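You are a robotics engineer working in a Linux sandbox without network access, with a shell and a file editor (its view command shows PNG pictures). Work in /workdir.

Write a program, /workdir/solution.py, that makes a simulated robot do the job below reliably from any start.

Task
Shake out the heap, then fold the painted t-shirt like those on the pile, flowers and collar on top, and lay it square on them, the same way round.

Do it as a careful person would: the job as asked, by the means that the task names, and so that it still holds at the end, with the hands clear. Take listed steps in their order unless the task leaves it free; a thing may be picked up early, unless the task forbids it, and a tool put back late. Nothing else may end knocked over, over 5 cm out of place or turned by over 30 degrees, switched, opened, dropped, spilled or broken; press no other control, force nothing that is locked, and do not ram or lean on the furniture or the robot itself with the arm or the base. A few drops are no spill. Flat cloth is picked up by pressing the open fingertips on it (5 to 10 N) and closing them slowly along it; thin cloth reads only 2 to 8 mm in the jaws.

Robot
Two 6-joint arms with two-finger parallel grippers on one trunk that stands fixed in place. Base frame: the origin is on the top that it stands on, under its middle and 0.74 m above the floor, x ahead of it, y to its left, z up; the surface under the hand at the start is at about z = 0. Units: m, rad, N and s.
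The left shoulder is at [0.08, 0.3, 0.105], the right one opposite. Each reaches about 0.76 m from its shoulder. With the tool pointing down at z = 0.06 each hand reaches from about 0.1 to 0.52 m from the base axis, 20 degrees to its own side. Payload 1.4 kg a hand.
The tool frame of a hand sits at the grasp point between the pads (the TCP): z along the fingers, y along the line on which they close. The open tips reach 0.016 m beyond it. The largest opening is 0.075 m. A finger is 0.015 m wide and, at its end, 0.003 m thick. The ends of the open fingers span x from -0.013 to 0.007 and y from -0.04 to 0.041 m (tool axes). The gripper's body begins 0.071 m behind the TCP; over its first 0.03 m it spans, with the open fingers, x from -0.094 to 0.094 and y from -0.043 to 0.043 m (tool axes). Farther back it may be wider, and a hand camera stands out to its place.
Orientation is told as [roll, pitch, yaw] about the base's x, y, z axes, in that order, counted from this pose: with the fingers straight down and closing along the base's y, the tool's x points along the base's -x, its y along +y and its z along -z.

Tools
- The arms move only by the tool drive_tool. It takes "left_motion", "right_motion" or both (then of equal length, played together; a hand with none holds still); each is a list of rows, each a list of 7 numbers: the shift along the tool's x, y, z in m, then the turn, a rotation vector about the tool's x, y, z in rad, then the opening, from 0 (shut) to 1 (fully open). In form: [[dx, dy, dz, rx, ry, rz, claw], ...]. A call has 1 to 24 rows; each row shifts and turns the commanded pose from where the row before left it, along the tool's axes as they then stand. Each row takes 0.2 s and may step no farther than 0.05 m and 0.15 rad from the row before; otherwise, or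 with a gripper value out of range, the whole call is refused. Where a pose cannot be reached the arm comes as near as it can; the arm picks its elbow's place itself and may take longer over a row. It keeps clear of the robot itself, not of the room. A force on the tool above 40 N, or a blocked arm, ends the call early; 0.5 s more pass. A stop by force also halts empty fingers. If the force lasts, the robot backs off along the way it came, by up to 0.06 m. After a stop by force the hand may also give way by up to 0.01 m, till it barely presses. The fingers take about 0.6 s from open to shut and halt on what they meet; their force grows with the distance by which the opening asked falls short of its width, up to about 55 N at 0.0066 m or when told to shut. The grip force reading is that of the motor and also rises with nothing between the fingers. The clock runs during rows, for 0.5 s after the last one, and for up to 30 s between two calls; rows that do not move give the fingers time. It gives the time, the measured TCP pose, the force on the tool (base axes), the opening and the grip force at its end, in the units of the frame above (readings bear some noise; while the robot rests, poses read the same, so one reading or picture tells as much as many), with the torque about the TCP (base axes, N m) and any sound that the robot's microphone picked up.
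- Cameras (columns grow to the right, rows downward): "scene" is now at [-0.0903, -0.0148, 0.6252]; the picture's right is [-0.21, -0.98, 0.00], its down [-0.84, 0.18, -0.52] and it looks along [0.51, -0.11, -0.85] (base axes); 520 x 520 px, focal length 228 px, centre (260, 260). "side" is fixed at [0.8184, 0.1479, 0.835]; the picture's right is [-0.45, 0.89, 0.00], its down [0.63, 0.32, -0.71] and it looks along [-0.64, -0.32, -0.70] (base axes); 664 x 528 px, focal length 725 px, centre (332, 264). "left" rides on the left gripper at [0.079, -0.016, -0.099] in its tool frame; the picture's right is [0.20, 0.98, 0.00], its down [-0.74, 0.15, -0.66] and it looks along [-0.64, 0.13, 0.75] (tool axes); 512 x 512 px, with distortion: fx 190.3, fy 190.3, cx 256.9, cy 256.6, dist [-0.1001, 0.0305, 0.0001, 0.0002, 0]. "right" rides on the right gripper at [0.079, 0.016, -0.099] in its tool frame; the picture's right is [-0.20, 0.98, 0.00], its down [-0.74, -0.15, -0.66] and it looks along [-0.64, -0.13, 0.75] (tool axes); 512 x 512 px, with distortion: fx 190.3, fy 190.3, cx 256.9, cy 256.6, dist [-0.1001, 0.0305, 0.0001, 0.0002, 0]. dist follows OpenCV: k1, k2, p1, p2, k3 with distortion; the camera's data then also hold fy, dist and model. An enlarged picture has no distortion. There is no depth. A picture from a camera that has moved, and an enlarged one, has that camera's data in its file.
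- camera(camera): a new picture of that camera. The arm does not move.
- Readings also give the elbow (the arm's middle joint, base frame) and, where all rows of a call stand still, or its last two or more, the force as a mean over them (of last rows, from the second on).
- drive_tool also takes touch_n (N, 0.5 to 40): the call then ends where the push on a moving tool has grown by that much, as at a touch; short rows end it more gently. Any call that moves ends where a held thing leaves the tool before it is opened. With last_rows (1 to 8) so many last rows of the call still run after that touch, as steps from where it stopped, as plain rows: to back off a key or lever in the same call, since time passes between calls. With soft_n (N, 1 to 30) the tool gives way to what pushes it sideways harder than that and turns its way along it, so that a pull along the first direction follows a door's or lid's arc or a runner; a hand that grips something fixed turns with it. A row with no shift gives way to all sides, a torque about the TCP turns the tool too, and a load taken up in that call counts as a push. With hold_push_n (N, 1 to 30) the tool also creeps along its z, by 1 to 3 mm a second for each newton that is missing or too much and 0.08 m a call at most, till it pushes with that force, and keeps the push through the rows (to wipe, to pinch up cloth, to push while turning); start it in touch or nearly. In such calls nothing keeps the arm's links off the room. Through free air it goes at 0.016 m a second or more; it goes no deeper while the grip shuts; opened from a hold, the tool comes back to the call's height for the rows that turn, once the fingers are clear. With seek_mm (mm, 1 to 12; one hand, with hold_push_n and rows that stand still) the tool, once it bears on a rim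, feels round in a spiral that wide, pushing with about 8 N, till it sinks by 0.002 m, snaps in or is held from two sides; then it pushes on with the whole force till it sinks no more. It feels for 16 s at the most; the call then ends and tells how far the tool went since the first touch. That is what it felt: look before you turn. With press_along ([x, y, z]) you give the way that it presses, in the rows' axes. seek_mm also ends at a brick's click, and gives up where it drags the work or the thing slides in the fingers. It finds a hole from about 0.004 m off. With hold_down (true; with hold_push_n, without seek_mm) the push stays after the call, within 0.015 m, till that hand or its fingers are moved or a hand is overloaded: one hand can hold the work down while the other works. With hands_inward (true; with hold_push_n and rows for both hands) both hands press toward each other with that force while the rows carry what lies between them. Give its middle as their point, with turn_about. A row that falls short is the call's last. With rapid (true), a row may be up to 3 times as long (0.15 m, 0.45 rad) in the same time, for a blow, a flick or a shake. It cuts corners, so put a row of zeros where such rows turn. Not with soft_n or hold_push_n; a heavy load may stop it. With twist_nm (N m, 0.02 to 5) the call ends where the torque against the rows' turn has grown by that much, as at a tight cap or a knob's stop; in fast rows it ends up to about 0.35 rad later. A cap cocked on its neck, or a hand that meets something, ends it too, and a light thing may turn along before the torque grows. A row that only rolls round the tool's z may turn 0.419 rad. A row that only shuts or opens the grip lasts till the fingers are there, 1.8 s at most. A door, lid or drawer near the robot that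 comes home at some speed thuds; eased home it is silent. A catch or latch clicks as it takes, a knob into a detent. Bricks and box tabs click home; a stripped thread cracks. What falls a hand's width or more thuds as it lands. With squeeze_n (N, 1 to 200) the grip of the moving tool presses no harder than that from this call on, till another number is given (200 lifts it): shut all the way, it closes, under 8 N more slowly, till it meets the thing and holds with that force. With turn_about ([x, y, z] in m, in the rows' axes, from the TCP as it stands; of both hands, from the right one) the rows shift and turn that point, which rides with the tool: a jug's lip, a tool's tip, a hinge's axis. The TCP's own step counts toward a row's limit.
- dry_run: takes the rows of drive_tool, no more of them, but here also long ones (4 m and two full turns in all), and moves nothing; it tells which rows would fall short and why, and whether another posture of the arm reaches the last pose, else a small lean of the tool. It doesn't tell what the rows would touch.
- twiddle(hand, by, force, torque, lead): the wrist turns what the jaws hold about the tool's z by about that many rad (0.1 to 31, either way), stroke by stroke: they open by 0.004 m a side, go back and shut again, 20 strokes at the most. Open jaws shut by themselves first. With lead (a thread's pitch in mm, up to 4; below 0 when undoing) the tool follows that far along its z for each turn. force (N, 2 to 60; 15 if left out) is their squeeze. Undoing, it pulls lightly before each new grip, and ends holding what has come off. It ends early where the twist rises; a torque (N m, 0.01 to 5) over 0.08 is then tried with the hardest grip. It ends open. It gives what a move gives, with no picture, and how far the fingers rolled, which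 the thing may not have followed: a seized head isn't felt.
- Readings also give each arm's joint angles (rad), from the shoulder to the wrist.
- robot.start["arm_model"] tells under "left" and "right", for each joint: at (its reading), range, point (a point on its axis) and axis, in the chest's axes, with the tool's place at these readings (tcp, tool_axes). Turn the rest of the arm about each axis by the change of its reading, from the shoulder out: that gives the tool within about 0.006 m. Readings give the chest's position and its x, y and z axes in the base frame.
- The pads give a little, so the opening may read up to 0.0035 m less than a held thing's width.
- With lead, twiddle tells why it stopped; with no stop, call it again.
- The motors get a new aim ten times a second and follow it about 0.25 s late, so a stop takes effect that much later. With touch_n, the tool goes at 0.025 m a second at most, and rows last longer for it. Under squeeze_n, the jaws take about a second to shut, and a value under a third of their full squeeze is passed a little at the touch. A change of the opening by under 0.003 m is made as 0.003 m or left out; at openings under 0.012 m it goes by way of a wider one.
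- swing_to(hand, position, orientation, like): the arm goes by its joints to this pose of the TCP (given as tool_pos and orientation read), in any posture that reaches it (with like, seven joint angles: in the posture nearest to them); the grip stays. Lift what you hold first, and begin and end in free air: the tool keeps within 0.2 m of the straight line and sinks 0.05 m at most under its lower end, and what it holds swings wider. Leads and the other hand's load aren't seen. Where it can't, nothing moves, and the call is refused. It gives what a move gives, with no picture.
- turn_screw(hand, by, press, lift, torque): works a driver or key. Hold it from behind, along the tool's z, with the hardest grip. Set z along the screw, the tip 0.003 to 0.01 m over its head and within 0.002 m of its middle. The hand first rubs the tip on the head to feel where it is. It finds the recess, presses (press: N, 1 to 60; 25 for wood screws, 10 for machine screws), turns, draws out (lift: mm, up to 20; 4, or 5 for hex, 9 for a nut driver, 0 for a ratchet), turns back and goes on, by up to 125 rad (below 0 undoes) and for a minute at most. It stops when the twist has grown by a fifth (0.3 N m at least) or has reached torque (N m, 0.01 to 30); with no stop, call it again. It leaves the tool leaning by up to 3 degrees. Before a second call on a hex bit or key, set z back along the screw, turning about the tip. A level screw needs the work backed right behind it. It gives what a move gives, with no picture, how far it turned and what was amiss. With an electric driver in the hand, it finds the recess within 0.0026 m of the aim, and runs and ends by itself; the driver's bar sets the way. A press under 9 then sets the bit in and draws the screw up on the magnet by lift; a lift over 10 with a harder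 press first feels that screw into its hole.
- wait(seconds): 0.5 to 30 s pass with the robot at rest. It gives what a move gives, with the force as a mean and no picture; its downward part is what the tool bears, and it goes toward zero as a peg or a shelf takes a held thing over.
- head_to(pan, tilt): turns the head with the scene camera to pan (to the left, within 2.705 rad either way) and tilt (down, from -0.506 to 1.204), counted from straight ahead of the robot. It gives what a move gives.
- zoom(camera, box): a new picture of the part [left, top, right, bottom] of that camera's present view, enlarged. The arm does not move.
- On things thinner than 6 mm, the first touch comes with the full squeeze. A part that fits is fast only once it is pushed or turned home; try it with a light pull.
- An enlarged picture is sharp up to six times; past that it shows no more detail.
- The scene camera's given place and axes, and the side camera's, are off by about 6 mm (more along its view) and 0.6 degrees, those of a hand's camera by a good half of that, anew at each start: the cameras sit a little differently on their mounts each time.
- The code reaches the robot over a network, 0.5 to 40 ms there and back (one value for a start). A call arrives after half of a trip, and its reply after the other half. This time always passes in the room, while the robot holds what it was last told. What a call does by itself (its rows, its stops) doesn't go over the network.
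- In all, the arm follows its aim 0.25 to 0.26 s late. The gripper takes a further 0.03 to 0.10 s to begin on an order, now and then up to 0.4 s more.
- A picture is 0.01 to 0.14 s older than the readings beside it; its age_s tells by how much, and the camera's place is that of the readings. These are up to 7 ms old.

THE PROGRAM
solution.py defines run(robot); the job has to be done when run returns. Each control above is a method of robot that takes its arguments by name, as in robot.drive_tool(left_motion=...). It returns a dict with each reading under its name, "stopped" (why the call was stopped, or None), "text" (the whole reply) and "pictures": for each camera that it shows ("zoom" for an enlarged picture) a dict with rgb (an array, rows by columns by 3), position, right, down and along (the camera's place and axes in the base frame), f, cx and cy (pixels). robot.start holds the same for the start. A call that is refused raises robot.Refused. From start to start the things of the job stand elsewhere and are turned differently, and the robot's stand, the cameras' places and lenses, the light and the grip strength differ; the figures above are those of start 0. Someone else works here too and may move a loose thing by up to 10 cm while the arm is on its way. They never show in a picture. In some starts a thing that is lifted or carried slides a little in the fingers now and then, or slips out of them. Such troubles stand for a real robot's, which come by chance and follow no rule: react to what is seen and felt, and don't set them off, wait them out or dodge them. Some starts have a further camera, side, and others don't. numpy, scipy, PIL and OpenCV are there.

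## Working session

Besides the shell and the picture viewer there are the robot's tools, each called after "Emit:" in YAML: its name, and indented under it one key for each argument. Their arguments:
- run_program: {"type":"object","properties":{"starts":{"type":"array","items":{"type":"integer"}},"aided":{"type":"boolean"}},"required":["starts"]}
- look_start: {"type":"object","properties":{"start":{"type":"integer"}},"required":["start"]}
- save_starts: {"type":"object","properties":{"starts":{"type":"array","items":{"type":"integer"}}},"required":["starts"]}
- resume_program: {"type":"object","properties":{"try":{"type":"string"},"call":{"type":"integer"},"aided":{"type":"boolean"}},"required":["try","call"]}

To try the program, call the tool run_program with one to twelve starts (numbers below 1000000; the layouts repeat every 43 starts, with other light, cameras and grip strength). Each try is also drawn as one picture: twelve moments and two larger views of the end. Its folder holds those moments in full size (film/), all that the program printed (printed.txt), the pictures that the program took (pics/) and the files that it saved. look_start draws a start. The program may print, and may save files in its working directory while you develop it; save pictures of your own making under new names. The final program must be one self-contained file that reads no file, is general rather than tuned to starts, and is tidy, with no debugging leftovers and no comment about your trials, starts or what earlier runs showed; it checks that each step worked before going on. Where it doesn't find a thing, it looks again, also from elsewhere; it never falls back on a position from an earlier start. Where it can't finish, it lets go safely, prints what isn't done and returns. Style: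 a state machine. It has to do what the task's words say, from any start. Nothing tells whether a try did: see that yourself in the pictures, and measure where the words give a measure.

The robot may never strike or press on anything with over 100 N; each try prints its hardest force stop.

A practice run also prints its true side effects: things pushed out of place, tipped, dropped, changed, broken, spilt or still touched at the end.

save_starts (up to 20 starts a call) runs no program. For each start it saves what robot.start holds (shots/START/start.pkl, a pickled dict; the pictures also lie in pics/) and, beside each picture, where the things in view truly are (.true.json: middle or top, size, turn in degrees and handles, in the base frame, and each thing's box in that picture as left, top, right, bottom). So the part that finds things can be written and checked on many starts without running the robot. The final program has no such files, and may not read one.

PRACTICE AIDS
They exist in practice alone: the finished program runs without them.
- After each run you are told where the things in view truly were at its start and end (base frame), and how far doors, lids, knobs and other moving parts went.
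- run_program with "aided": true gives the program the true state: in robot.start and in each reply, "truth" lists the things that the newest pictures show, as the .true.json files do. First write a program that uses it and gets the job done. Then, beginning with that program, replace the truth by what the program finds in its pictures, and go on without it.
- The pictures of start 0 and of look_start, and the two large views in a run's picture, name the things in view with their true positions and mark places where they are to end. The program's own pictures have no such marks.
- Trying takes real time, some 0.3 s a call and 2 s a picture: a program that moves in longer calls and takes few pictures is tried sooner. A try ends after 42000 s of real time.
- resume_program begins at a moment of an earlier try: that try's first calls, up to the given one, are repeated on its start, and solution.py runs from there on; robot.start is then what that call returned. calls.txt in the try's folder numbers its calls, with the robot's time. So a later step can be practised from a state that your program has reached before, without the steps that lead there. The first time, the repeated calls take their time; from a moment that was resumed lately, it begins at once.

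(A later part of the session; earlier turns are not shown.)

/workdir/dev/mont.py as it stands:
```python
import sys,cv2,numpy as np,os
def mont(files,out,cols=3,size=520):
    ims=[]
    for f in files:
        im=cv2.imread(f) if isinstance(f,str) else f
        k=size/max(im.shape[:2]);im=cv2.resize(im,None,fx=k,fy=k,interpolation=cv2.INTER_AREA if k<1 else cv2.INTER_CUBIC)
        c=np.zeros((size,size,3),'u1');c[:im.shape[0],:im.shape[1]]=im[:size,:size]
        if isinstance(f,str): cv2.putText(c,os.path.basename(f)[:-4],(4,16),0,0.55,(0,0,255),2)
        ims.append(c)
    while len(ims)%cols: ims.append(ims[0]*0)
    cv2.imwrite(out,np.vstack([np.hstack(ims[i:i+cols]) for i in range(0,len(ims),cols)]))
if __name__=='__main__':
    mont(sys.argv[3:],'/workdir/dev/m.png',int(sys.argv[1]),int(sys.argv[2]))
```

```bash
cd /workdir/runs && for s in 0 2 3 7; do echo "=== $s"; grep -v '^  \[\|KEEP\|TRUTH' 015_start$s/log.txt | cut -c1-190 | sed -n '2,200p' | grep -v '^  faults \[[0-9., ]*0.0\]' ; done
```

```text
=== 0
STATE judge call 54 t 57.4 wall 56
LOOK judge  area 0.033 pile [ 0.593 -0.315] 146
STATE shake_out call 55 t 57.4 wall 56
SITE ['left'] [ 0.3  -0.09] -80.0 0.05 cpu 0.06
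SITE ['right'] [0.24  0.105] 140.0 0.06 cpu 0.08
PINCH {'left': (array([ 0.293, -0.149]), array([0.24, 0.21, 0.7 ]))}
  faults [0.008] {'left': array([ 0.29, -0.15, -0.03])}
SITE ['left'] [ 0.3  -0.09] -80.0 0.05 cpu 0.06
LOOK shake_out  area 0.029 pile [ 0.593 -0.315] 146
PINCH {'left': (array([0.261, 0.143]), array([ 0.  , -0.  ,  0.48]))}
SITE ['left'] [0.285 0.   ] -90.0 0.01 cpu 0.04
LOOK shake_out  area 0.044 pile [ 0.593 -0.315] 146
PINCH {'right': (array([0.295, 0.102]), array([ 0.  , -0.  , -1.01]))}
  faults [0.007] {'right': array([ 0.3 ,  0.1 , -0.03])}
STATE lay_across call 77 t 104.0 wall 483
SITE ['left', 'right'] [ 0.225 -0.075] 8.0 0.09 cpu 0.09
STATE judge call 82 t 113.3 wall 566
LOOK judge 13.8 area 0.06 pile [ 0.593 -0.315] 146
STATE shake_out call 84 t 114.7 wall 569
SITE ['left'] [ 0.3  -0.09] -80.0 0.05 cpu 0.06
SITE ['right'] [0.24  0.105] 140.0 0.06 cpu 0.08
PINCH {'left': (array([0.211, 0.115]), array([ 0.  , -0.  ,  0.71]))}
SITE ['left'] [ 0.3  -0.09] -80.0 0.05 cpu 0.07
LOOK shake_out  area 0.041 pile [ 0.593 -0.315] 146
PINCH {'left': (array([ 0.274, -0.005]), array([ 0.  , -0.  ,  0.78]))}
SITE ['left'] [0.285 0.   ] -90.0 0.01 cpu 0.04
LOOK shake_out  area 0.043 pile [ 0.593 -0.315] 146
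PINCH {'right': (array([0.226, 0.096]), array([ 0.  , -0.  ,  0.21]))}
STATE lay_across call 106 t 161.3 wall 968
SITE ['left', 'right'] [ 0.225 -0.075] 8.0 0.09 cpu 0.08
STATE judge call 111 t 170.4 wall 1065
LOOK judge 10.1 area 0.07 pile [ 0.593 -0.315] 146
STATE shake_out call 113 t 171.8 wall 1073
SITE ['left'] [ 0.3  -0.09] -80.0 0.05 cpu 0.06
SITE ['right'] [0.24  0.105] 140.0 0.06 cpu 0.08
PINCH {'left': (array([ 0.22 , -0.284]), array([0.61, 0.18, 0.25]))}
  faults [0.023] {'left': array([ 0.22, -0.28, -0.05])}
SETBACK the arms have no clear way
STATE recover call 114 t 174.8 wall 1075
STATE judge call 115 t 176.4 wall 1076
LOOK judge 10.2 area 0.07 pile [ 0.593 -0.315] 146
STATE shake_out call 117 t 178.7 wall 1078
SITE ['left'] [ 0.3  -0.09] -80.0 0.05 cpu 0.06
SITE ['right'] [0.24  0.105] 140.0 0.06 cpu 0.07
PINCH {'left': (array([0.195, 0.135]), array([ 0.  , -0.  ,  0.58]))}
SITE ['left'] [ 0.3  -0.09] -80.0 0.05 cpu 0.06
LOOK shake_out  area 0.04 pile [ 0.593 -0.315] 146
PINCH {'left': (array([ 0.221, -0.   ]), array([ 0.  , -0.  ,  0.77]))}
SITE ['left'] [0.285 0.   ] -90.0 0.01 cpu 0.05
LOOK shake_out  area 0.047 pile [ 0.593 -0.315] 146
PINCH {'right': (array([0.298, 0.092]), array([ 0.  , -0.  , -0.82]))}
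  faults [0.005] {'right': array([ 0.3 ,  0.09, -0.03])}
STATE lay_across call 139 t 230.1 wall 1607
SITE ['left', 'right'] [ 0.225 -0.075] 8.0 0.09 cpu 0.09
STATE judge call 144 t 239.0 wall 1693
LOOK judge 15.6 area 0.058 pile [ 0.593 -0.315] 146
=== 2
  faults [0.032, 0.004] {'right': array([ 0.3 , -0.3 ,  0.04])}
  faults [0.03, 0.002] {'right': array([ 0.51, -0.19,  0.04])}
STATE judge call 58 t 63.8 wall 61
LOOK judge  area 0.03 pile [0.538 0.137] 162
STATE shake_out call 59 t 63.8 wall 61
SITE ['left'] [0.3 0. ] -90.0 0.0 cpu 0.06
SITE ['right'] [0.27  0.105] 140.0 0.21 cpu 0.08
PINCH {'left': (array([0.091, 0.085]), array([0.24, 0.2 , 0.69]))}
SITE ['left'] [0.3 0. ] -90.0 0.0 cpu 0.05
LOOK shake_out  area 0.029 pile [0.538 0.137] 162
PINCH {'left': (array([0.321, 0.275]), array([ 0.  , -0.  ,  0.87]))}
SITE ['left'] [0.3 0. ] -90.0 0.0 cpu 0.04
LOOK shake_out  area 0.059 pile [0.538 0.137] 162
PINCH {'right': (array([0.315, 0.153]), array([ 0.25, -0.2 , -0.67]))}
  faults [0.008] {'right': array([ 0.32,  0.15, -0.03])}
STATE lay_across call 81 t 116.5 wall 640
SITE ['left', 'right'] [ 0.3   -0.225] 64.0 0.18 cpu 0.07
  faults [0.007] {'left': array([ 0.12, -0.14,  0.05]), 'right': array([ 0.48, -0.31,  0.05])}
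STATE judge call 86 t 125.3 wall 744
LOOK judge 2.9 area 0.109 pile [0.538 0.137] 162
STATE spread call 88 t 127.5 wall 758
SITE ['left', 'right'] [0.24  0.195] -10.0 2.57 cpu 0.12
PINCH {'left': (array([0.289, 0.077]), array([ 0.  , -0.  ,  0.37])), 'right': (array([ 0.13 , -0.142]), array([-0.17, -0.13,  0.65]))}
  faults [0.065, 0.024, 0.044, 0.005, 0.032, 0.002] {'left': array([0.53, 0.28, 0.47]), 'right': array([ 0.41, -0.02,  0.47])}
SETBACK a hand fell short
STATE recover call 93 t 143.3 wall 949
  faults [0.045, 0.035, 0.034] {'left': array([0.2 , 0.3 , 0.09]), 'right': array([0.1 , 0.04, 0.15])}
SETBACK the arms have no clear way
=== 3
STATE judge call 58 t 66.0 wall 70
LOOK judge  area 0.03 pile [0.56  0.181] 149
STATE shake_out call 59 t 66.0 wall 71
SITE ['left'] [ 0.3   -0.015] -90.0 0.01 cpu 0.06
SITE ['right'] [0.27  0.105] 140.0 0.18 cpu 0.08
PINCH {'left': (array([0.252, 0.196]), array([ 0.  , -0.  , -0.87]))}
SITE ['left'] [ 0.3   -0.015] -90.0 0.01 cpu 0.06
SETBACK a hand holds no cloth
STATE recover call 66 t 82.4 wall 239
STATE judge call 67 t 83.9 wall 255
LOOK judge  area 0.045 pile [0.56  0.181] 149
STATE shake_out call 69 t 84.9 wall 262
SITE ['left'] [ 0.3   -0.015] -90.0 0.01 cpu 0.05
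SITE ['right'] [0.27  0.105] 140.0 0.18 cpu 0.06
PINCH {'left': (array([0.259, 0.34 ]), array([ 0.  , -0.  ,  0.74]))}
SITE ['left'] [ 0.3   -0.015] -90.0 0.01 cpu 0.05
LOOK shake_out  area 0.035 pile [0.56  0.181] 149
PINCH {'left': (array([0.371, 0.214]), array([ 0.  , -0.  ,  0.78]))}
SITE ['left'] [0.3 0. ] -90.0 0.0 cpu 0.05
LOOK shake_out  area 0.063 pile [0.56  0.181] 149
PINCH {'right': (array([0.235, 0.114]), array([0.1 , 0.01, 0.08]))}
STATE lay_across call 91 t 128.4 wall 678
SITE ['left', 'right'] [ 0.3   -0.225] 64.0 0.15 cpu 0.07
  faults [0.009] {'left': array([ 0.12, -0.14,  0.05]), 'right': array([ 0.48, -0.31,  0.05])}
STATE judge call 96 t 137.4 wall 770
  faults [0.005, 0.005, 0.003] {'left': array([0.4 , 0.33, 0.1 ]), 'right': array([ 0.58, -0.14,  0.16])}
LOOK judge 5.2 area 0.093 pile [0.56  0.181] 149
STATE spread call 98 t 140.1 wall 772
SITE ['left', 'right'] [0.285 0.   ] 15.0 0.29 cpu 0.13
PINCH {'left': (array([ 0.282, -0.026]), array([ 0.  , -0.  ,  0.52])), 'right': (array([ 0.467, -0.336]), array([ 0.  , -0.  , -0.16]))}
STATE judge call 109 t 158.3 wall 923
LOOK judge 14.0 area 0.058 pile [0.56  0.181] 149
STATE shake_out call 111 t 159.8 wall 925
SITE ['left'] [ 0.3   -0.015] -90.0 0.01 cpu 0.05
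SITE ['right'] [0.27  0.105] 140.0 0.18 cpu 0.06
PINCH {'left': (array([ 0.252, -0.179]), array([ 0.31, -0.02, -0.06]))}
  faults [0.029, 0.016, 0.025, 0.025] {'left': array([ 0.25, -0.18,  0.04])}
  faults [0.008] {'left': array([ 0.25, -0.18, -0.03])}
SITE ['left'] [ 0.3   -0.015] -90.0 0.01 cpu 0.06
LOOK shake_out  area 0.037 pile [0.56  0.181] 149
PINCH {'left': (array([0.197, 0.133]), array([ 0.  , -0.  ,  1.04]))}
SITE ['left'] [0.3 0. ] -90.0 0.0 cpu 0.04
LOOK shake_out  area 0.047 pile [0.56  0.181] 149
PINCH {'right': (array([0.252, 0.135]), array([ 0.09, -0.06, -0.56]))}
  faults [0.005] {'right': array([ 0.25,  0.14, -0.03])}
STATE lay_across call 133 t 204.8 wall 1372
SITE ['left', 'right'] [ 0.3   -0.225] 64.0 0.15 cpu 0.07
SETBACK stopped in row 9 (left hand): the held thing left the tool; the commanded pose is now the measured one
STATE recover call 134 t 208.3 wall 1401
STATE judge call 136 t 212.2 wall 1429
LOOK judge  area 0.048 pile [0.56  0.181] 149
=== 7
STATE judge call 58 t 61.8 wall 65
LOOK judge  area 0.038 pile [ 0.485 -0.229] 106
STATE shake_out call 59 t 61.8 wall 65
SITE ['left'] [ 0.3   -0.075] -80.0 0.05 cpu 0.06
SITE ['right'] [0.18 0.15] 140.0 0.15 cpu 0.08
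PINCH {'left': (array([0.182, 0.083]), array([ 0.  , -0.  , -0.22]))}
SITE ['left'] [ 0.3   -0.075] -80.0 0.05 cpu 0.06
LOOK shake_out  area 0.037 pile [ 0.485 -0.229] 106
PINCH {'left': (array([0.339, 0.058]), array([ 0.  , -0.  ,  0.19]))}
SITE ['left'] [0.285 0.   ] -90.0 0.01 cpu 0.04
LOOK shake_out  area 0.047 pile [ 0.485 -0.229] 106
PINCH {'right': (array([0.271, 0.055]), array([ 0.  , -0.  , -0.18]))}
STATE lay_across call 81 t 105.2 wall 484
SITE ['left', 'right'] [0.21 0.03] 0.0 0.23 cpu 0.09
STATE judge call 86 t 114.0 wall 560
LOOK judge 10.1 area 0.068 pile [ 0.485 -0.229] 106
STATE shake_out call 88 t 115.5 wall 566
SITE ['left'] [ 0.3   -0.075] -80.0 0.05 cpu 0.06
SITE ['right'] [0.18 0.15] 140.0 0.15 cpu 0.07
PINCH {'left': (array([0.223, 0.286]), array([ 0.  , -0.  , -0.22]))}
SITE ['left'] [ 0.3   -0.075] -80.0 0.05 cpu 0.05
LOOK shake_out  area 0.049 pile [ 0.485 -0.229] 106
PINCH {'left': (array([ 0.249, -0.063]), array([ 0.  , -0.  ,  0.71]))}
SITE ['left'] [0.285 0.   ] -90.0 0.01 cpu 0.05
LOOK shake_out  area 0.043 pile [ 0.485 -0.229] 106
PINCH {'right': (array([0.192, 0.086]), array([ 0.  , -0.  , -0.24]))}
STATE lay_across call 110 t 159.8 wall 928
SITE ['left', 'right'] [0.21 0.03] 0.0 0.23 cpu 0.08
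STATE judge call 115 t 168.8 wall 1022
LOOK judge 3.1 area 0.091 pile [ 0.485 -0.229] 106
STATE spread call 117 t 170.2 wall 1026
SITE ['right', 'left'] [0.21 0.03] 20.0 0.36 cpu 0.11
PINCH {'right': (array([0.196, 0.276]), array([ 0.62, -0.61, -0.67])), 'left': (array([0.418, 0.182]), array([ 0.  , -0.  , -0.93]))}
  faults [0.069, 0.072, 0.061, 0.047, 0.048, 0.058] {'left': array([0.42, 0.18, 0.04]), 'right': array([0.2 , 0.28, 0.04])}
SETBACK the arms have no clear way
STATE recover call 117 t 170.2 wall 1026
STATE judge call 117 t 170.2 wall 1026
LOOK judge 3.1 area 0.091 pile [ 0.485 -0.229] 106
STATE spread call 118 t 170.2 wall 1027
SITE ['right', 'left'] [0.21 0.03] 20.0 0.36 cpu 0.11
PINCH {'right': (array([0.197, 0.277]), array([ 0.63, -0.59, -0.65])), 'left': (array([0.416, 0.184]), array([ 0.  , -0.  , -0.75]))}
  faults [0.071, 0.075, 0.064, 0.045, 0.048, 0.06] {'left': array([0.42, 0.18, 0.04]), 'right': array([0.2 , 0.28, 0.04])}
SETBACK the arms have no clear way
STATE recover call 118 t 170.2 wall 1027
STATE judge call 118 t 170.2 wall 1027
LOOK judge 3.1 area 0.091 pile [ 0.485 -0.229] 106
```

```bash
cd /workdir/runs && for s in 9 11 16 21; do echo "=== $s"; grep -v '^  \[\|KEEP\|TRUTH' 015_start$s/log.txt | cut -c1-190 | sed -n '2,200p' | grep -v '^  faults \[[0-9., ]*0.0\]' | head -50; done
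```

```text
=== 9
STATE judge call 54 t 59.5 wall 63
LOOK judge  area 0.035 pile [0.496 0.232] 168
STATE shake_out call 55 t 59.5 wall 64
SITE ['left'] [ 0.27  -0.015] -90.0 0.02 cpu 0.06
SITE ['right'] [0.24  0.135] 140.0 4.05 cpu 0.17
PINCH {'left': (array([0.09 , 0.063]), array([-0.05,  0.09, -1.09]))}
SITE ['left'] [ 0.27  -0.015] -90.0 0.02 cpu 0.05
LOOK shake_out  area 0.032 pile [0.496 0.232] 168
PINCH {'left': (array([0.296, 0.238]), array([ 0.  , -0.  ,  0.96]))}
SITE ['left'] [ 0.27  -0.015] -90.0 0.02 cpu 0.04
LOOK shake_out  area 0.05 pile [0.496 0.232] 168
PINCH {'right': (array([0.251, 0.139]), array([ 0.09, -0.06, -0.6 ]))}
  faults [0.006] {'right': array([ 0.25,  0.14, -0.03])}
STATE lay_across call 77 t 105.3 wall 578
SITE ['left', 'right'] [ 0.315 -0.195] 64.0 0.31 cpu 0.08
  faults [0.005] {'left': array([ 0.14, -0.11,  0.05]), 'right': array([ 0.49, -0.28,  0.05])}
STATE judge call 82 t 114.2 wall 695
LOOK judge 7.9 area 0.083 pile [0.496 0.232] 168
STATE shake_out call 84 t 116.3 wall 702
SITE ['left'] [ 0.27  -0.015] -90.0 0.02 cpu 0.06
SITE ['right'] [0.24  0.135] 140.0 4.05 cpu 0.18
PINCH {'left': (array([ 0.496, -0.043]), array([ 0.46, -0.25, -0.47]))}
  faults [0.011, 0.013, 0.01, 0.01] {'left': array([ 0.5 , -0.04,  0.04])}
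  faults [0.012] {'left': array([ 0.5 , -0.04, -0.04])}
  faults [0.011] {'left': array([ 0.5 , -0.04, -0.04])}
  faults [0.006] {'left': array([ 0.5 , -0.04,  0.03])}
SITE ['left'] [ 0.27  -0.015] -90.0 0.02 cpu 0.07
SETBACK a hand fell short
STATE recover call 89 t 125.9 wall 761
STATE judge call 90 t 128.2 wall 783
LOOK judge 8.2 area 0.083 pile [0.496 0.232] 168
STATE shake_out call 92 t 130.2 wall 787
SITE ['left'] [ 0.27  -0.015] -90.0 0.02 cpu 0.06
SITE ['right'] [0.24  0.135] 140.0 4.05 cpu 0.16
PINCH {'left': (array([ 0.511, -0.055]), array([ 0.52, -0.07, -0.11]))}
  faults [0.013, 0.016, 0.013, 0.013] {'left': array([ 0.51, -0.06,  0.04])}
  faults [0.016] {'left': array([ 0.53, -0.06, -0.04])}
SETBACK a hand fell short
STATE recover call 94 t 133.5 wall 789
STATE judge call 95 t 135.0 wall 790
LOOK judge 8.2 area 0.083 pile [0.496 0.232] 168
STATE shake_out call 97 t 136.9 wall 792
SITE ['left'] [ 0.27  -0.015] -90.0 0.02 cpu 0.06
SITE ['right'] [0.24  0.135] 140.0 4.05 cpu 0.17
PINCH {'left': (array([ 0.163, -0.135]), array([0.36, 0.22, 0.54]))}
  faults [0.007] {'left': array([ 0.16, -0.14, -0.03])}
SITE ['left'] [ 0.27  -0.015] -90.0 0.02 cpu 0.05
SETBACK a hand fell short
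STATE recover call 102 t 146.0 wall 875
STATE judge call 103 t 149.0 wall 894
=== 11
SETBACK the pile is not to be seen
STATE recover call 62 t 67.6 wall 69
STATE survey call 62 t 67.6 wall 69
SETBACK the pile is not to be seen
STATE recover call 113 t 123.8 wall 122
STATE survey call 113 t 123.8 wall 122
SETBACK the pile is not to be seen
STATE recover call 172 t 186.6 wall 179
STATE survey call 172 t 186.6 wall 179
SETBACK the pile is not to be seen
STATE recover call 227 t 246.3 wall 233
STATE survey call 227 t 246.3 wall 233
SETBACK the pile is not to be seen
STATE recover call 278 t 302.0 wall 282
STATE survey call 278 t 302.0 wall 282
SETBACK the pile is not to be seen
STATE recover call 333 t 361.4 wall 332
STATE survey call 333 t 361.4 wall 332
SETBACK the pile is not to be seen
STATE recover call 388 t 421.7 wall 381
=== 16
STATE judge call 58 t 60.1 wall 61
LOOK judge  area 0.037 pile [ 0.547 -0.262] 153
STATE shake_out call 59 t 60.1 wall 62
SITE ['left'] [ 0.3  -0.09] -80.0 0.05 cpu 0.06
SITE ['right'] [0.18 0.15] 140.0 0.1 cpu 0.08
PINCH {'left': (array([0.238, 0.066]), array([ 0.  , -0.  ,  0.15]))}
SITE ['left'] [ 0.3  -0.09] -80.0 0.05 cpu 0.05
LOOK shake_out  area 0.032 pile [ 0.547 -0.262] 153
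PINCH {'left': (array([0.358, 0.124]), array([ 0.  , -0.  ,  0.24]))}
SITE ['left'] [0.285 0.   ] -90.0 0.01 cpu 0.04
LOOK shake_out  area 0.041 pile [ 0.547 -0.262] 153
PINCH {'right': (array([0.249, 0.169]), array([ 0.24, -0.21, -0.71]))}
  faults [0.008] {'right': array([ 0.25,  0.17, -0.03])}
STATE lay_across call 81 t 100.7 wall 457
SITE ['left', 'right'] [ 0.225 -0.06 ] 24.0 0.07 cpu 0.08
STATE judge call 86 t 109.6 wall 527
LOOK judge 9.1 area 0.109 pile [ 0.547 -0.262] 153
STATE shake_out call 88 t 111.1 wall 528
SITE ['left'] [ 0.3  -0.09] -80.0 0.05 cpu 0.06
SITE ['right'] [0.18 0.15] 140.0 0.1 cpu 0.08
PINCH {'left': (array([ 0.285, -0.21 ]), array([0.41, 0.08, 0.18]))}
  faults [0.01] {'left': array([ 0.29, -0.21, -0.04])}
  faults [0.01] {'left': array([ 0.29, -0.21, -0.04])}
SITE ['left'] [ 0.3  -0.09] -80.0 0.05 cpu 0.06
LOOK shake_out  area 0.043 pile [ 0.547 -0.262] 153
PINCH {'left': (array([0.265, 0.025]), array([ 0.  , -0.  , -0.04]))}
SITE ['left'] [0.285 0.   ] -90.0 0.01 cpu 0.05
LOOK shake_out  area 0.041 pile [ 0.547 -0.262] 153
PINCH {'right': (array([0.243, 0.152]), array([ 0.2 , -0.04, -0.21]))}
  faults [0.007] {'right': array([ 0.24,  0.15, -0.03])}
STATE lay_across call 110 t 156.3 wall 885
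SITE ['left', 'right'] [ 0.225 -0.06 ] 24.0 0.07 cpu 0.07
STATE judge call 115 t 165.5 wall 1004
LOOK judge 15.6 area 0.053 pile [ 0.547 -0.262] 153
STATE shake_out call 117 t 167.0 wall 1008
SITE ['left'] [ 0.3  -0.09] -80.0 0.05 cpu 0.05
SITE ['right'] [0.18 0.15] 140.0 0.1 cpu 0.07
PINCH {'left': (array([ 0.337, -0.221]), array([ 0.62, -0.14, -0.19]))}
  faults [0.021] {'left': array([ 0.34, -0.22, -0.05])}
SETBACK the arms have no clear way
STATE recover call 118 t 169.8 wall 1011
STATE judge call 119 t 171.4 wall 1016
LOOK judge 15.7 area 0.053 pile [ 0.547 -0.262] 153
STATE shake_out call 121 t 173.5 wall 1018
SITE ['left'] [ 0.3  -0.09] -80.0 0.05 cpu 0.05
SITE ['right'] [0.18 0.15] 140.0 0.1 cpu 0.07
PINCH {'left': (array([0.154, 0.085]), array([ 0.  , -0.  , -0.63]))}
SITE ['left'] [ 0.3  -0.09] -80.0 0.05 cpu 0.07
LOOK shake_out  area 0.028 pile [ 0.547 -0.262] 153
PINCH {'left': (array([0.295, 0.106]), array([ 0.  , -0.  ,  0.24]))}
=== 21
  faults [0.031, 0.004] {'right': array([ 0.3 , -0.3 ,  0.04])}
  faults [0.03, 0.002] {'right': array([ 0.59, -0.19,  0.16])}
STATE judge call 54 t 61.9 wall 65
LOOK judge  area 0.03 pile [0.623 0.218] 184
STATE shake_out call 55 t 61.9 wall 66
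SITE ['left'] [0.3 0. ] -100.0 0.0 cpu 0.06
SITE ['right'] [0.285 0.105] 140.0 0.07 cpu 0.08
PINCH {'left': (array([0.103, 0.093]), array([0.09, 0.06, 0.6 ]))}
SITE ['left'] [0.3 0. ] -100.0 0.0 cpu 0.05
LOOK shake_out  area 0.036 pile [0.623 0.218] 184
PINCH {'left': (array([0.352, 0.23 ]), array([ 0.  , -0.  , -0.96]))}
SITE ['left'] [0.3 0. ] -110.0 0.0 cpu 0.05
LOOK shake_out  area 0.059 pile [0.623 0.218] 184
PINCH {'right': (array([0.323, 0.239]), array([0.61, 0.14, 0.2 ]))}
  faults [0.023] {'right': array([ 0.33,  0.24, -0.05])}
SETBACK the arms have no clear way
STATE recover call 74 t 102.8 wall 551
STATE judge call 76 t 106.4 wall 583
LOOK judge  area 0.035 pile [0.623 0.218] 184
STATE shake_out call 78 t 108.0 wall 585
SITE ['left'] [0.3 0. ] -100.0 0.0 cpu 0.06
SITE ['right'] [0.285 0.105] 140.0 0.07 cpu 0.08
PINCH {'left': (array([0.33, 0.12]), array([ 0.  , -0.  , -0.22]))}
SITE ['left'] [0.3 0. ] -100.0 0.0 cpu 0.06
LOOK shake_out  area 0.039 pile [0.623 0.218] 184
PINCH {'left': (array([0.326, 0.162]), array([ 0.  , -0.  ,  0.93]))}
SITE ['left'] [0.3 0. ] -110.0 0.0 cpu 0.04
LOOK shake_out  area 0.061 pile [0.623 0.218] 184
PINCH {'right': (array([0.279, 0.087]), array([ 0.  , -0.  ,  0.32]))}
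STATE lay_across call 100 t 151.9 wall 1069
SITE ['left', 'right'] [ 0.24  -0.045] 24.0 0.19 cpu 0.07
STATE judge call 105 t 160.7 wall 1179
LOOK judge 2.5 area 0.09 pile [0.623 0.218] 184
STATE spread call 107 t 162.2 wall 1184
SITE ['right', 'left'] [0.3 0. ] 30.0 0.03 cpu 0.11
PINCH {'right': (array([ 0.324, -0.267]), array([-0.08,  0.07, -0.71])), 'left': (array([0.448, 0.042]), array([ 0.08, -0.06, -0.65]))}
  faults [0.005] {'left': array([ 0.45,  0.04, -0.03]), 'right': array([ 0.32, -0.27, -0.02])}
STATE judge call 118 t 181.3 wall 1379
LOOK judge 3.8 area 0.086 pile [0.623 0.218] 184
STATE spread call 120 t 182.8 wall 1383
SITE ['right', 'left'] [0.3 0. ] 30.0 0.03 cpu 0.12
PINCH {'right': (array([ 0.432, -0.186]), array([ 0.  , -0.  ,  0.73])), 'left': (array([0.337, 0.16 ]), array([ 0.  , -0.  ,  0.94]))}
STATE judge call 131 t 201.2 wall 1501
LOOK judge 5.9 area 0.111 pile [0.623 0.218] 184
STATE fold_side call 133 t 202.8 wall 1503
PINCH {'left': (array([0.427, 0.206]), array([ 0.  , -0.  , -0.59])), 'right': (array([ 0.513, -0.093]), array([0.17, 0.12, 0.61]))}
  faults [0.007] {'left': array([ 0.43,  0.21, -0.02]), 'right': array([ 0.51, -0.09, -0.03])}
STATE fold_half call 139 t 213.7 wall 1580
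LOOK fold_half  area 0.071 pile [0.623 0.218] 184
```

```bash
cd /workdir/dev && python3 mont.py 4 400 $(ls ../runs/015_start21/k*.jpg | tail -8) && cp m.png m1.png && python3 mont.py 4 400 $(ls ../runs/015_start0/k*.jpg | grep -v xxx | head -16) && cp m.png m2.png
```

```text
(no output)
```

View /workdir/dev/m1.png

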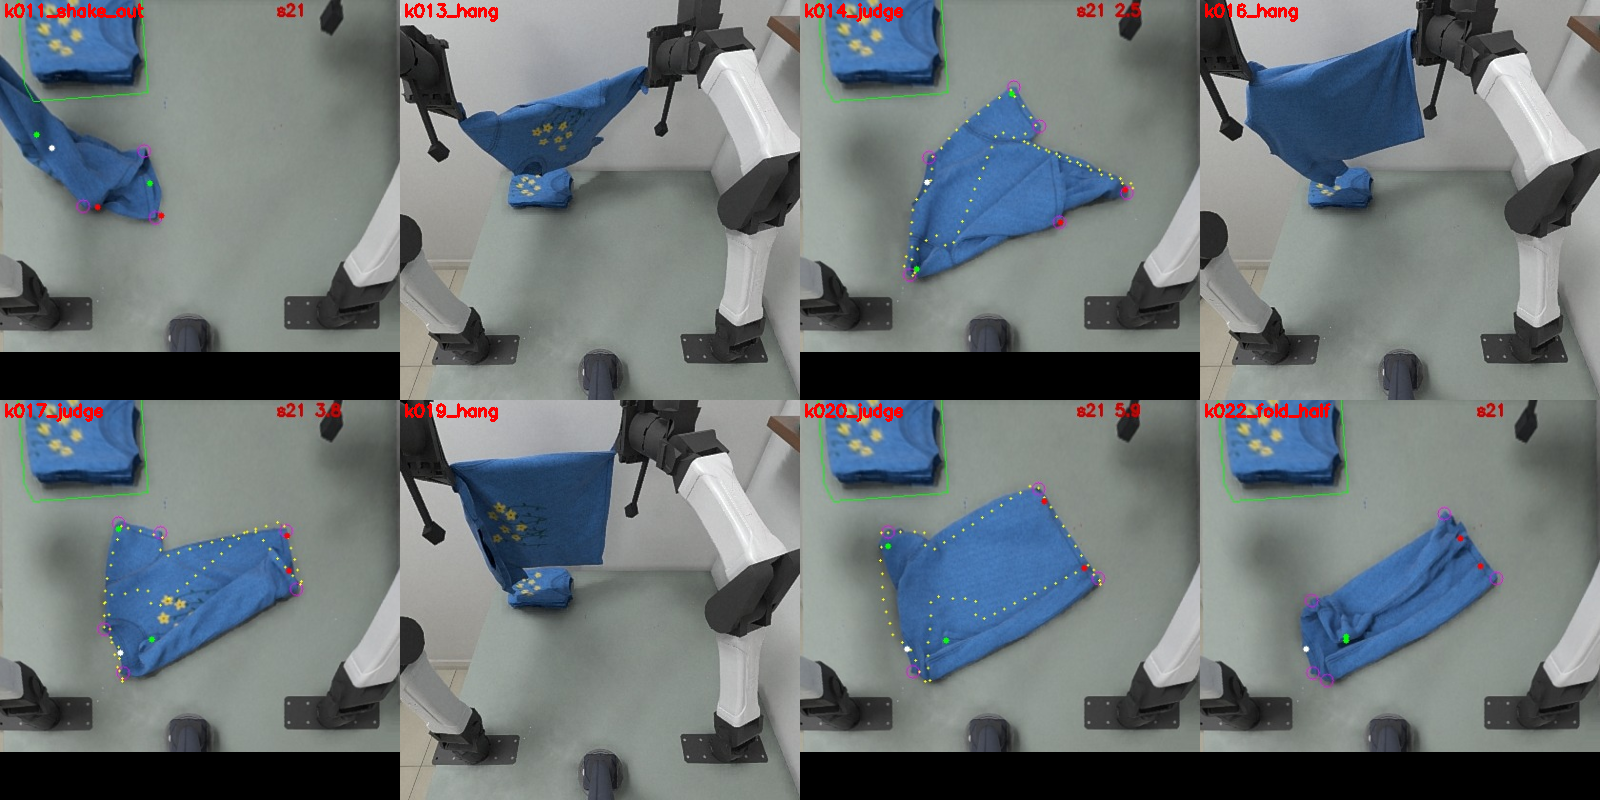

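View /workdir/dev/m2.png

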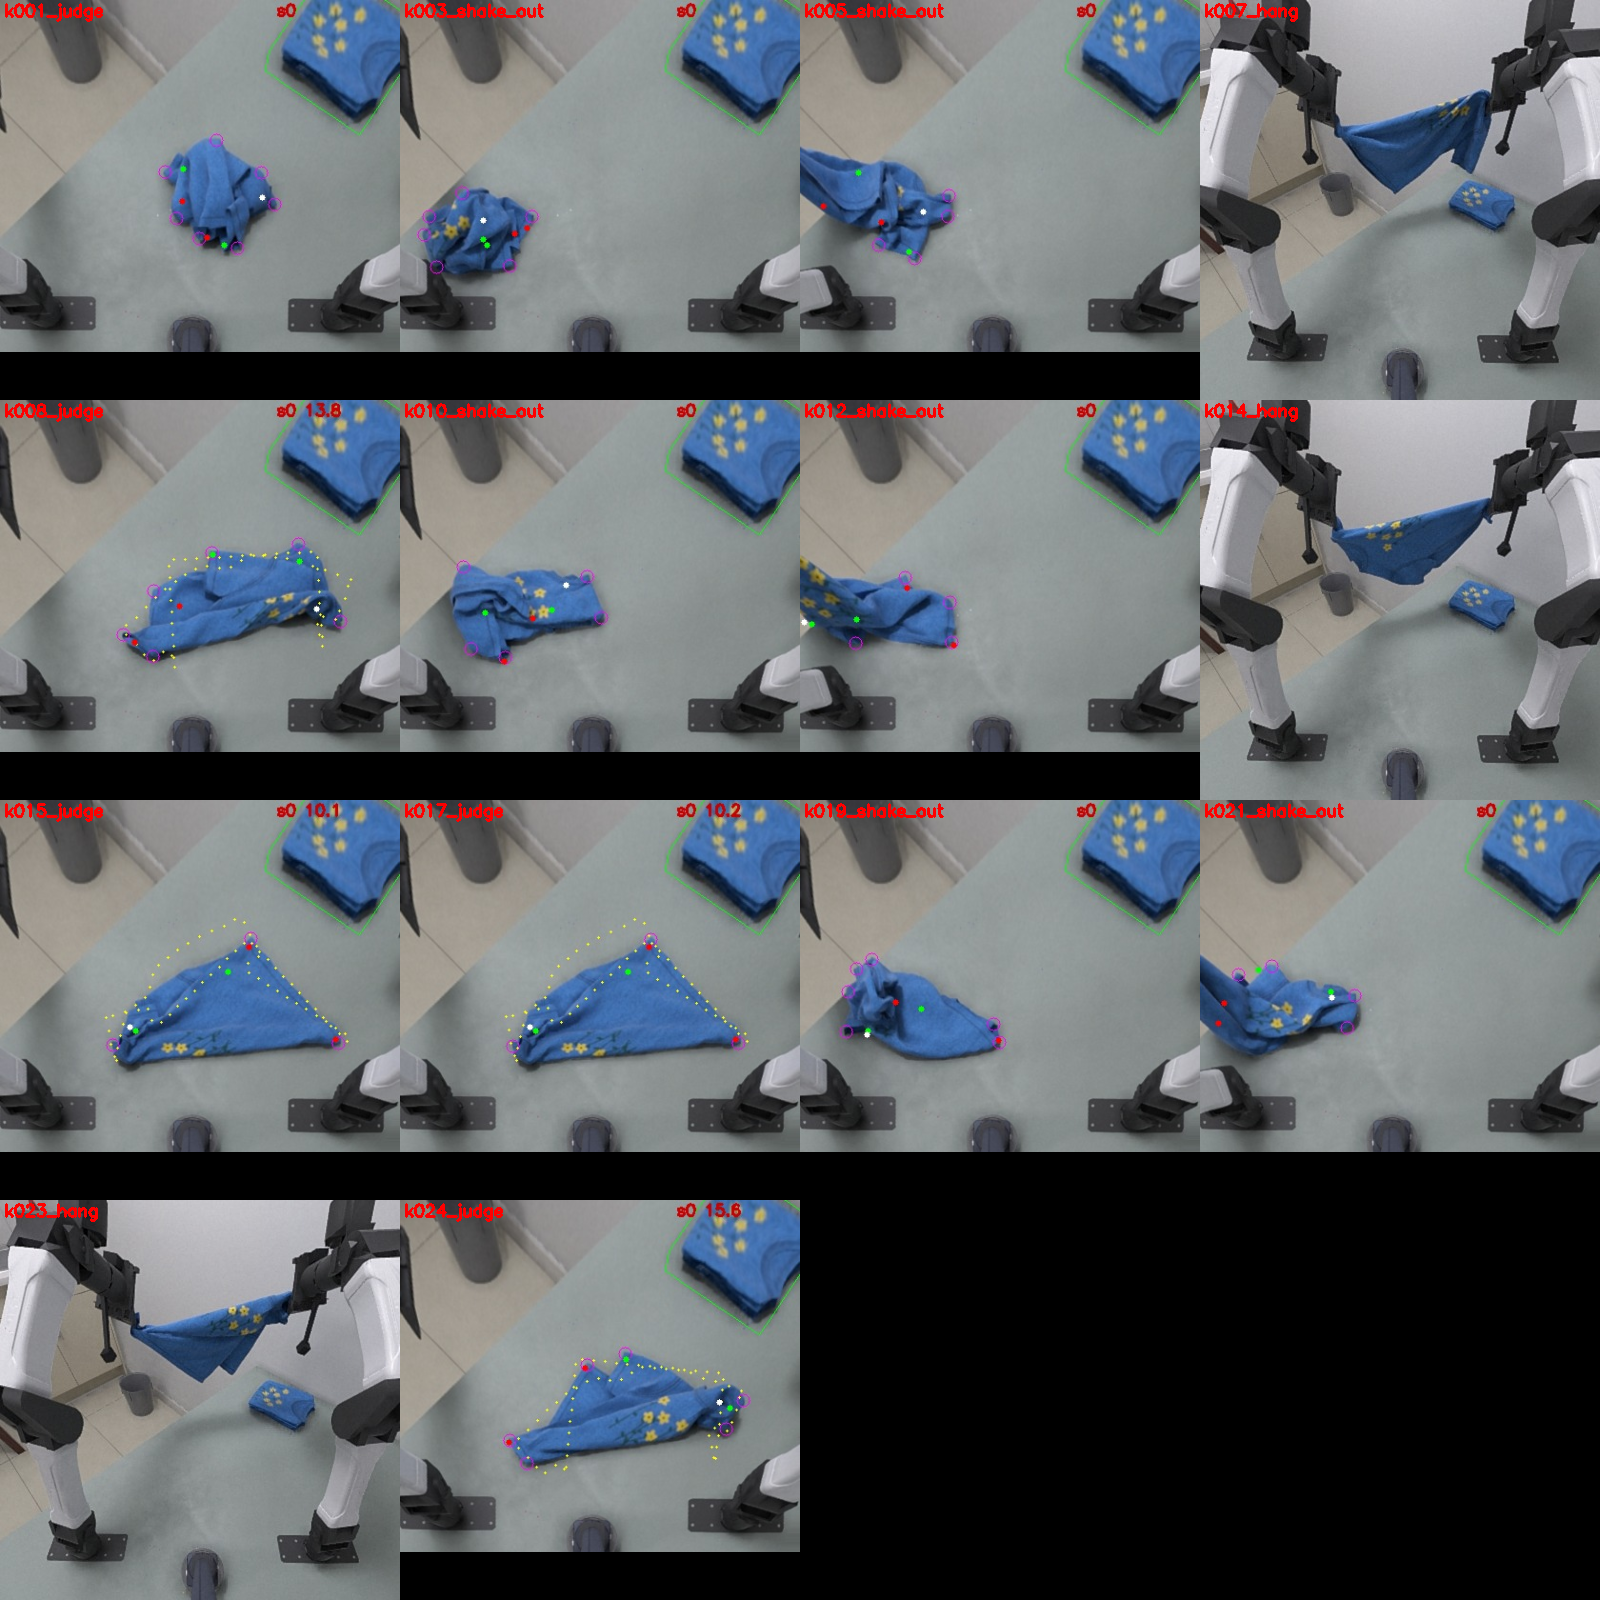

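```bash
cd /workdir/dev && python3 mont.py 5 330 $(ls ../runs/015_start2/k*.jpg | tail -4) ../runs/015_start2/film/$(ls ../runs/015_start2/film | tail -1) $(ls ../runs/015_start3/k*.jpg | sed -n '3,12p')  $(ls ../runs/015_start7/k*.jpg | sed -n '2,9p') && cp m.png m1.png && python3 mont.py 5 330 $(ls ../runs/015_start9/k*.jpg | sed -n '1,5p') $(ls ../runs/015_start16/k*.jpg | head -15) && cp m.png m2.png; ls ../runs/015_start2/film
```

```text
00_0s.png
01_8s.png
02_21s.png
03_32s.png
04_46s.png
05_58s.png
06_77s.png
07_89s.png
08_107s.png
09_119s.png
10_130s.png
11_143s.png
```

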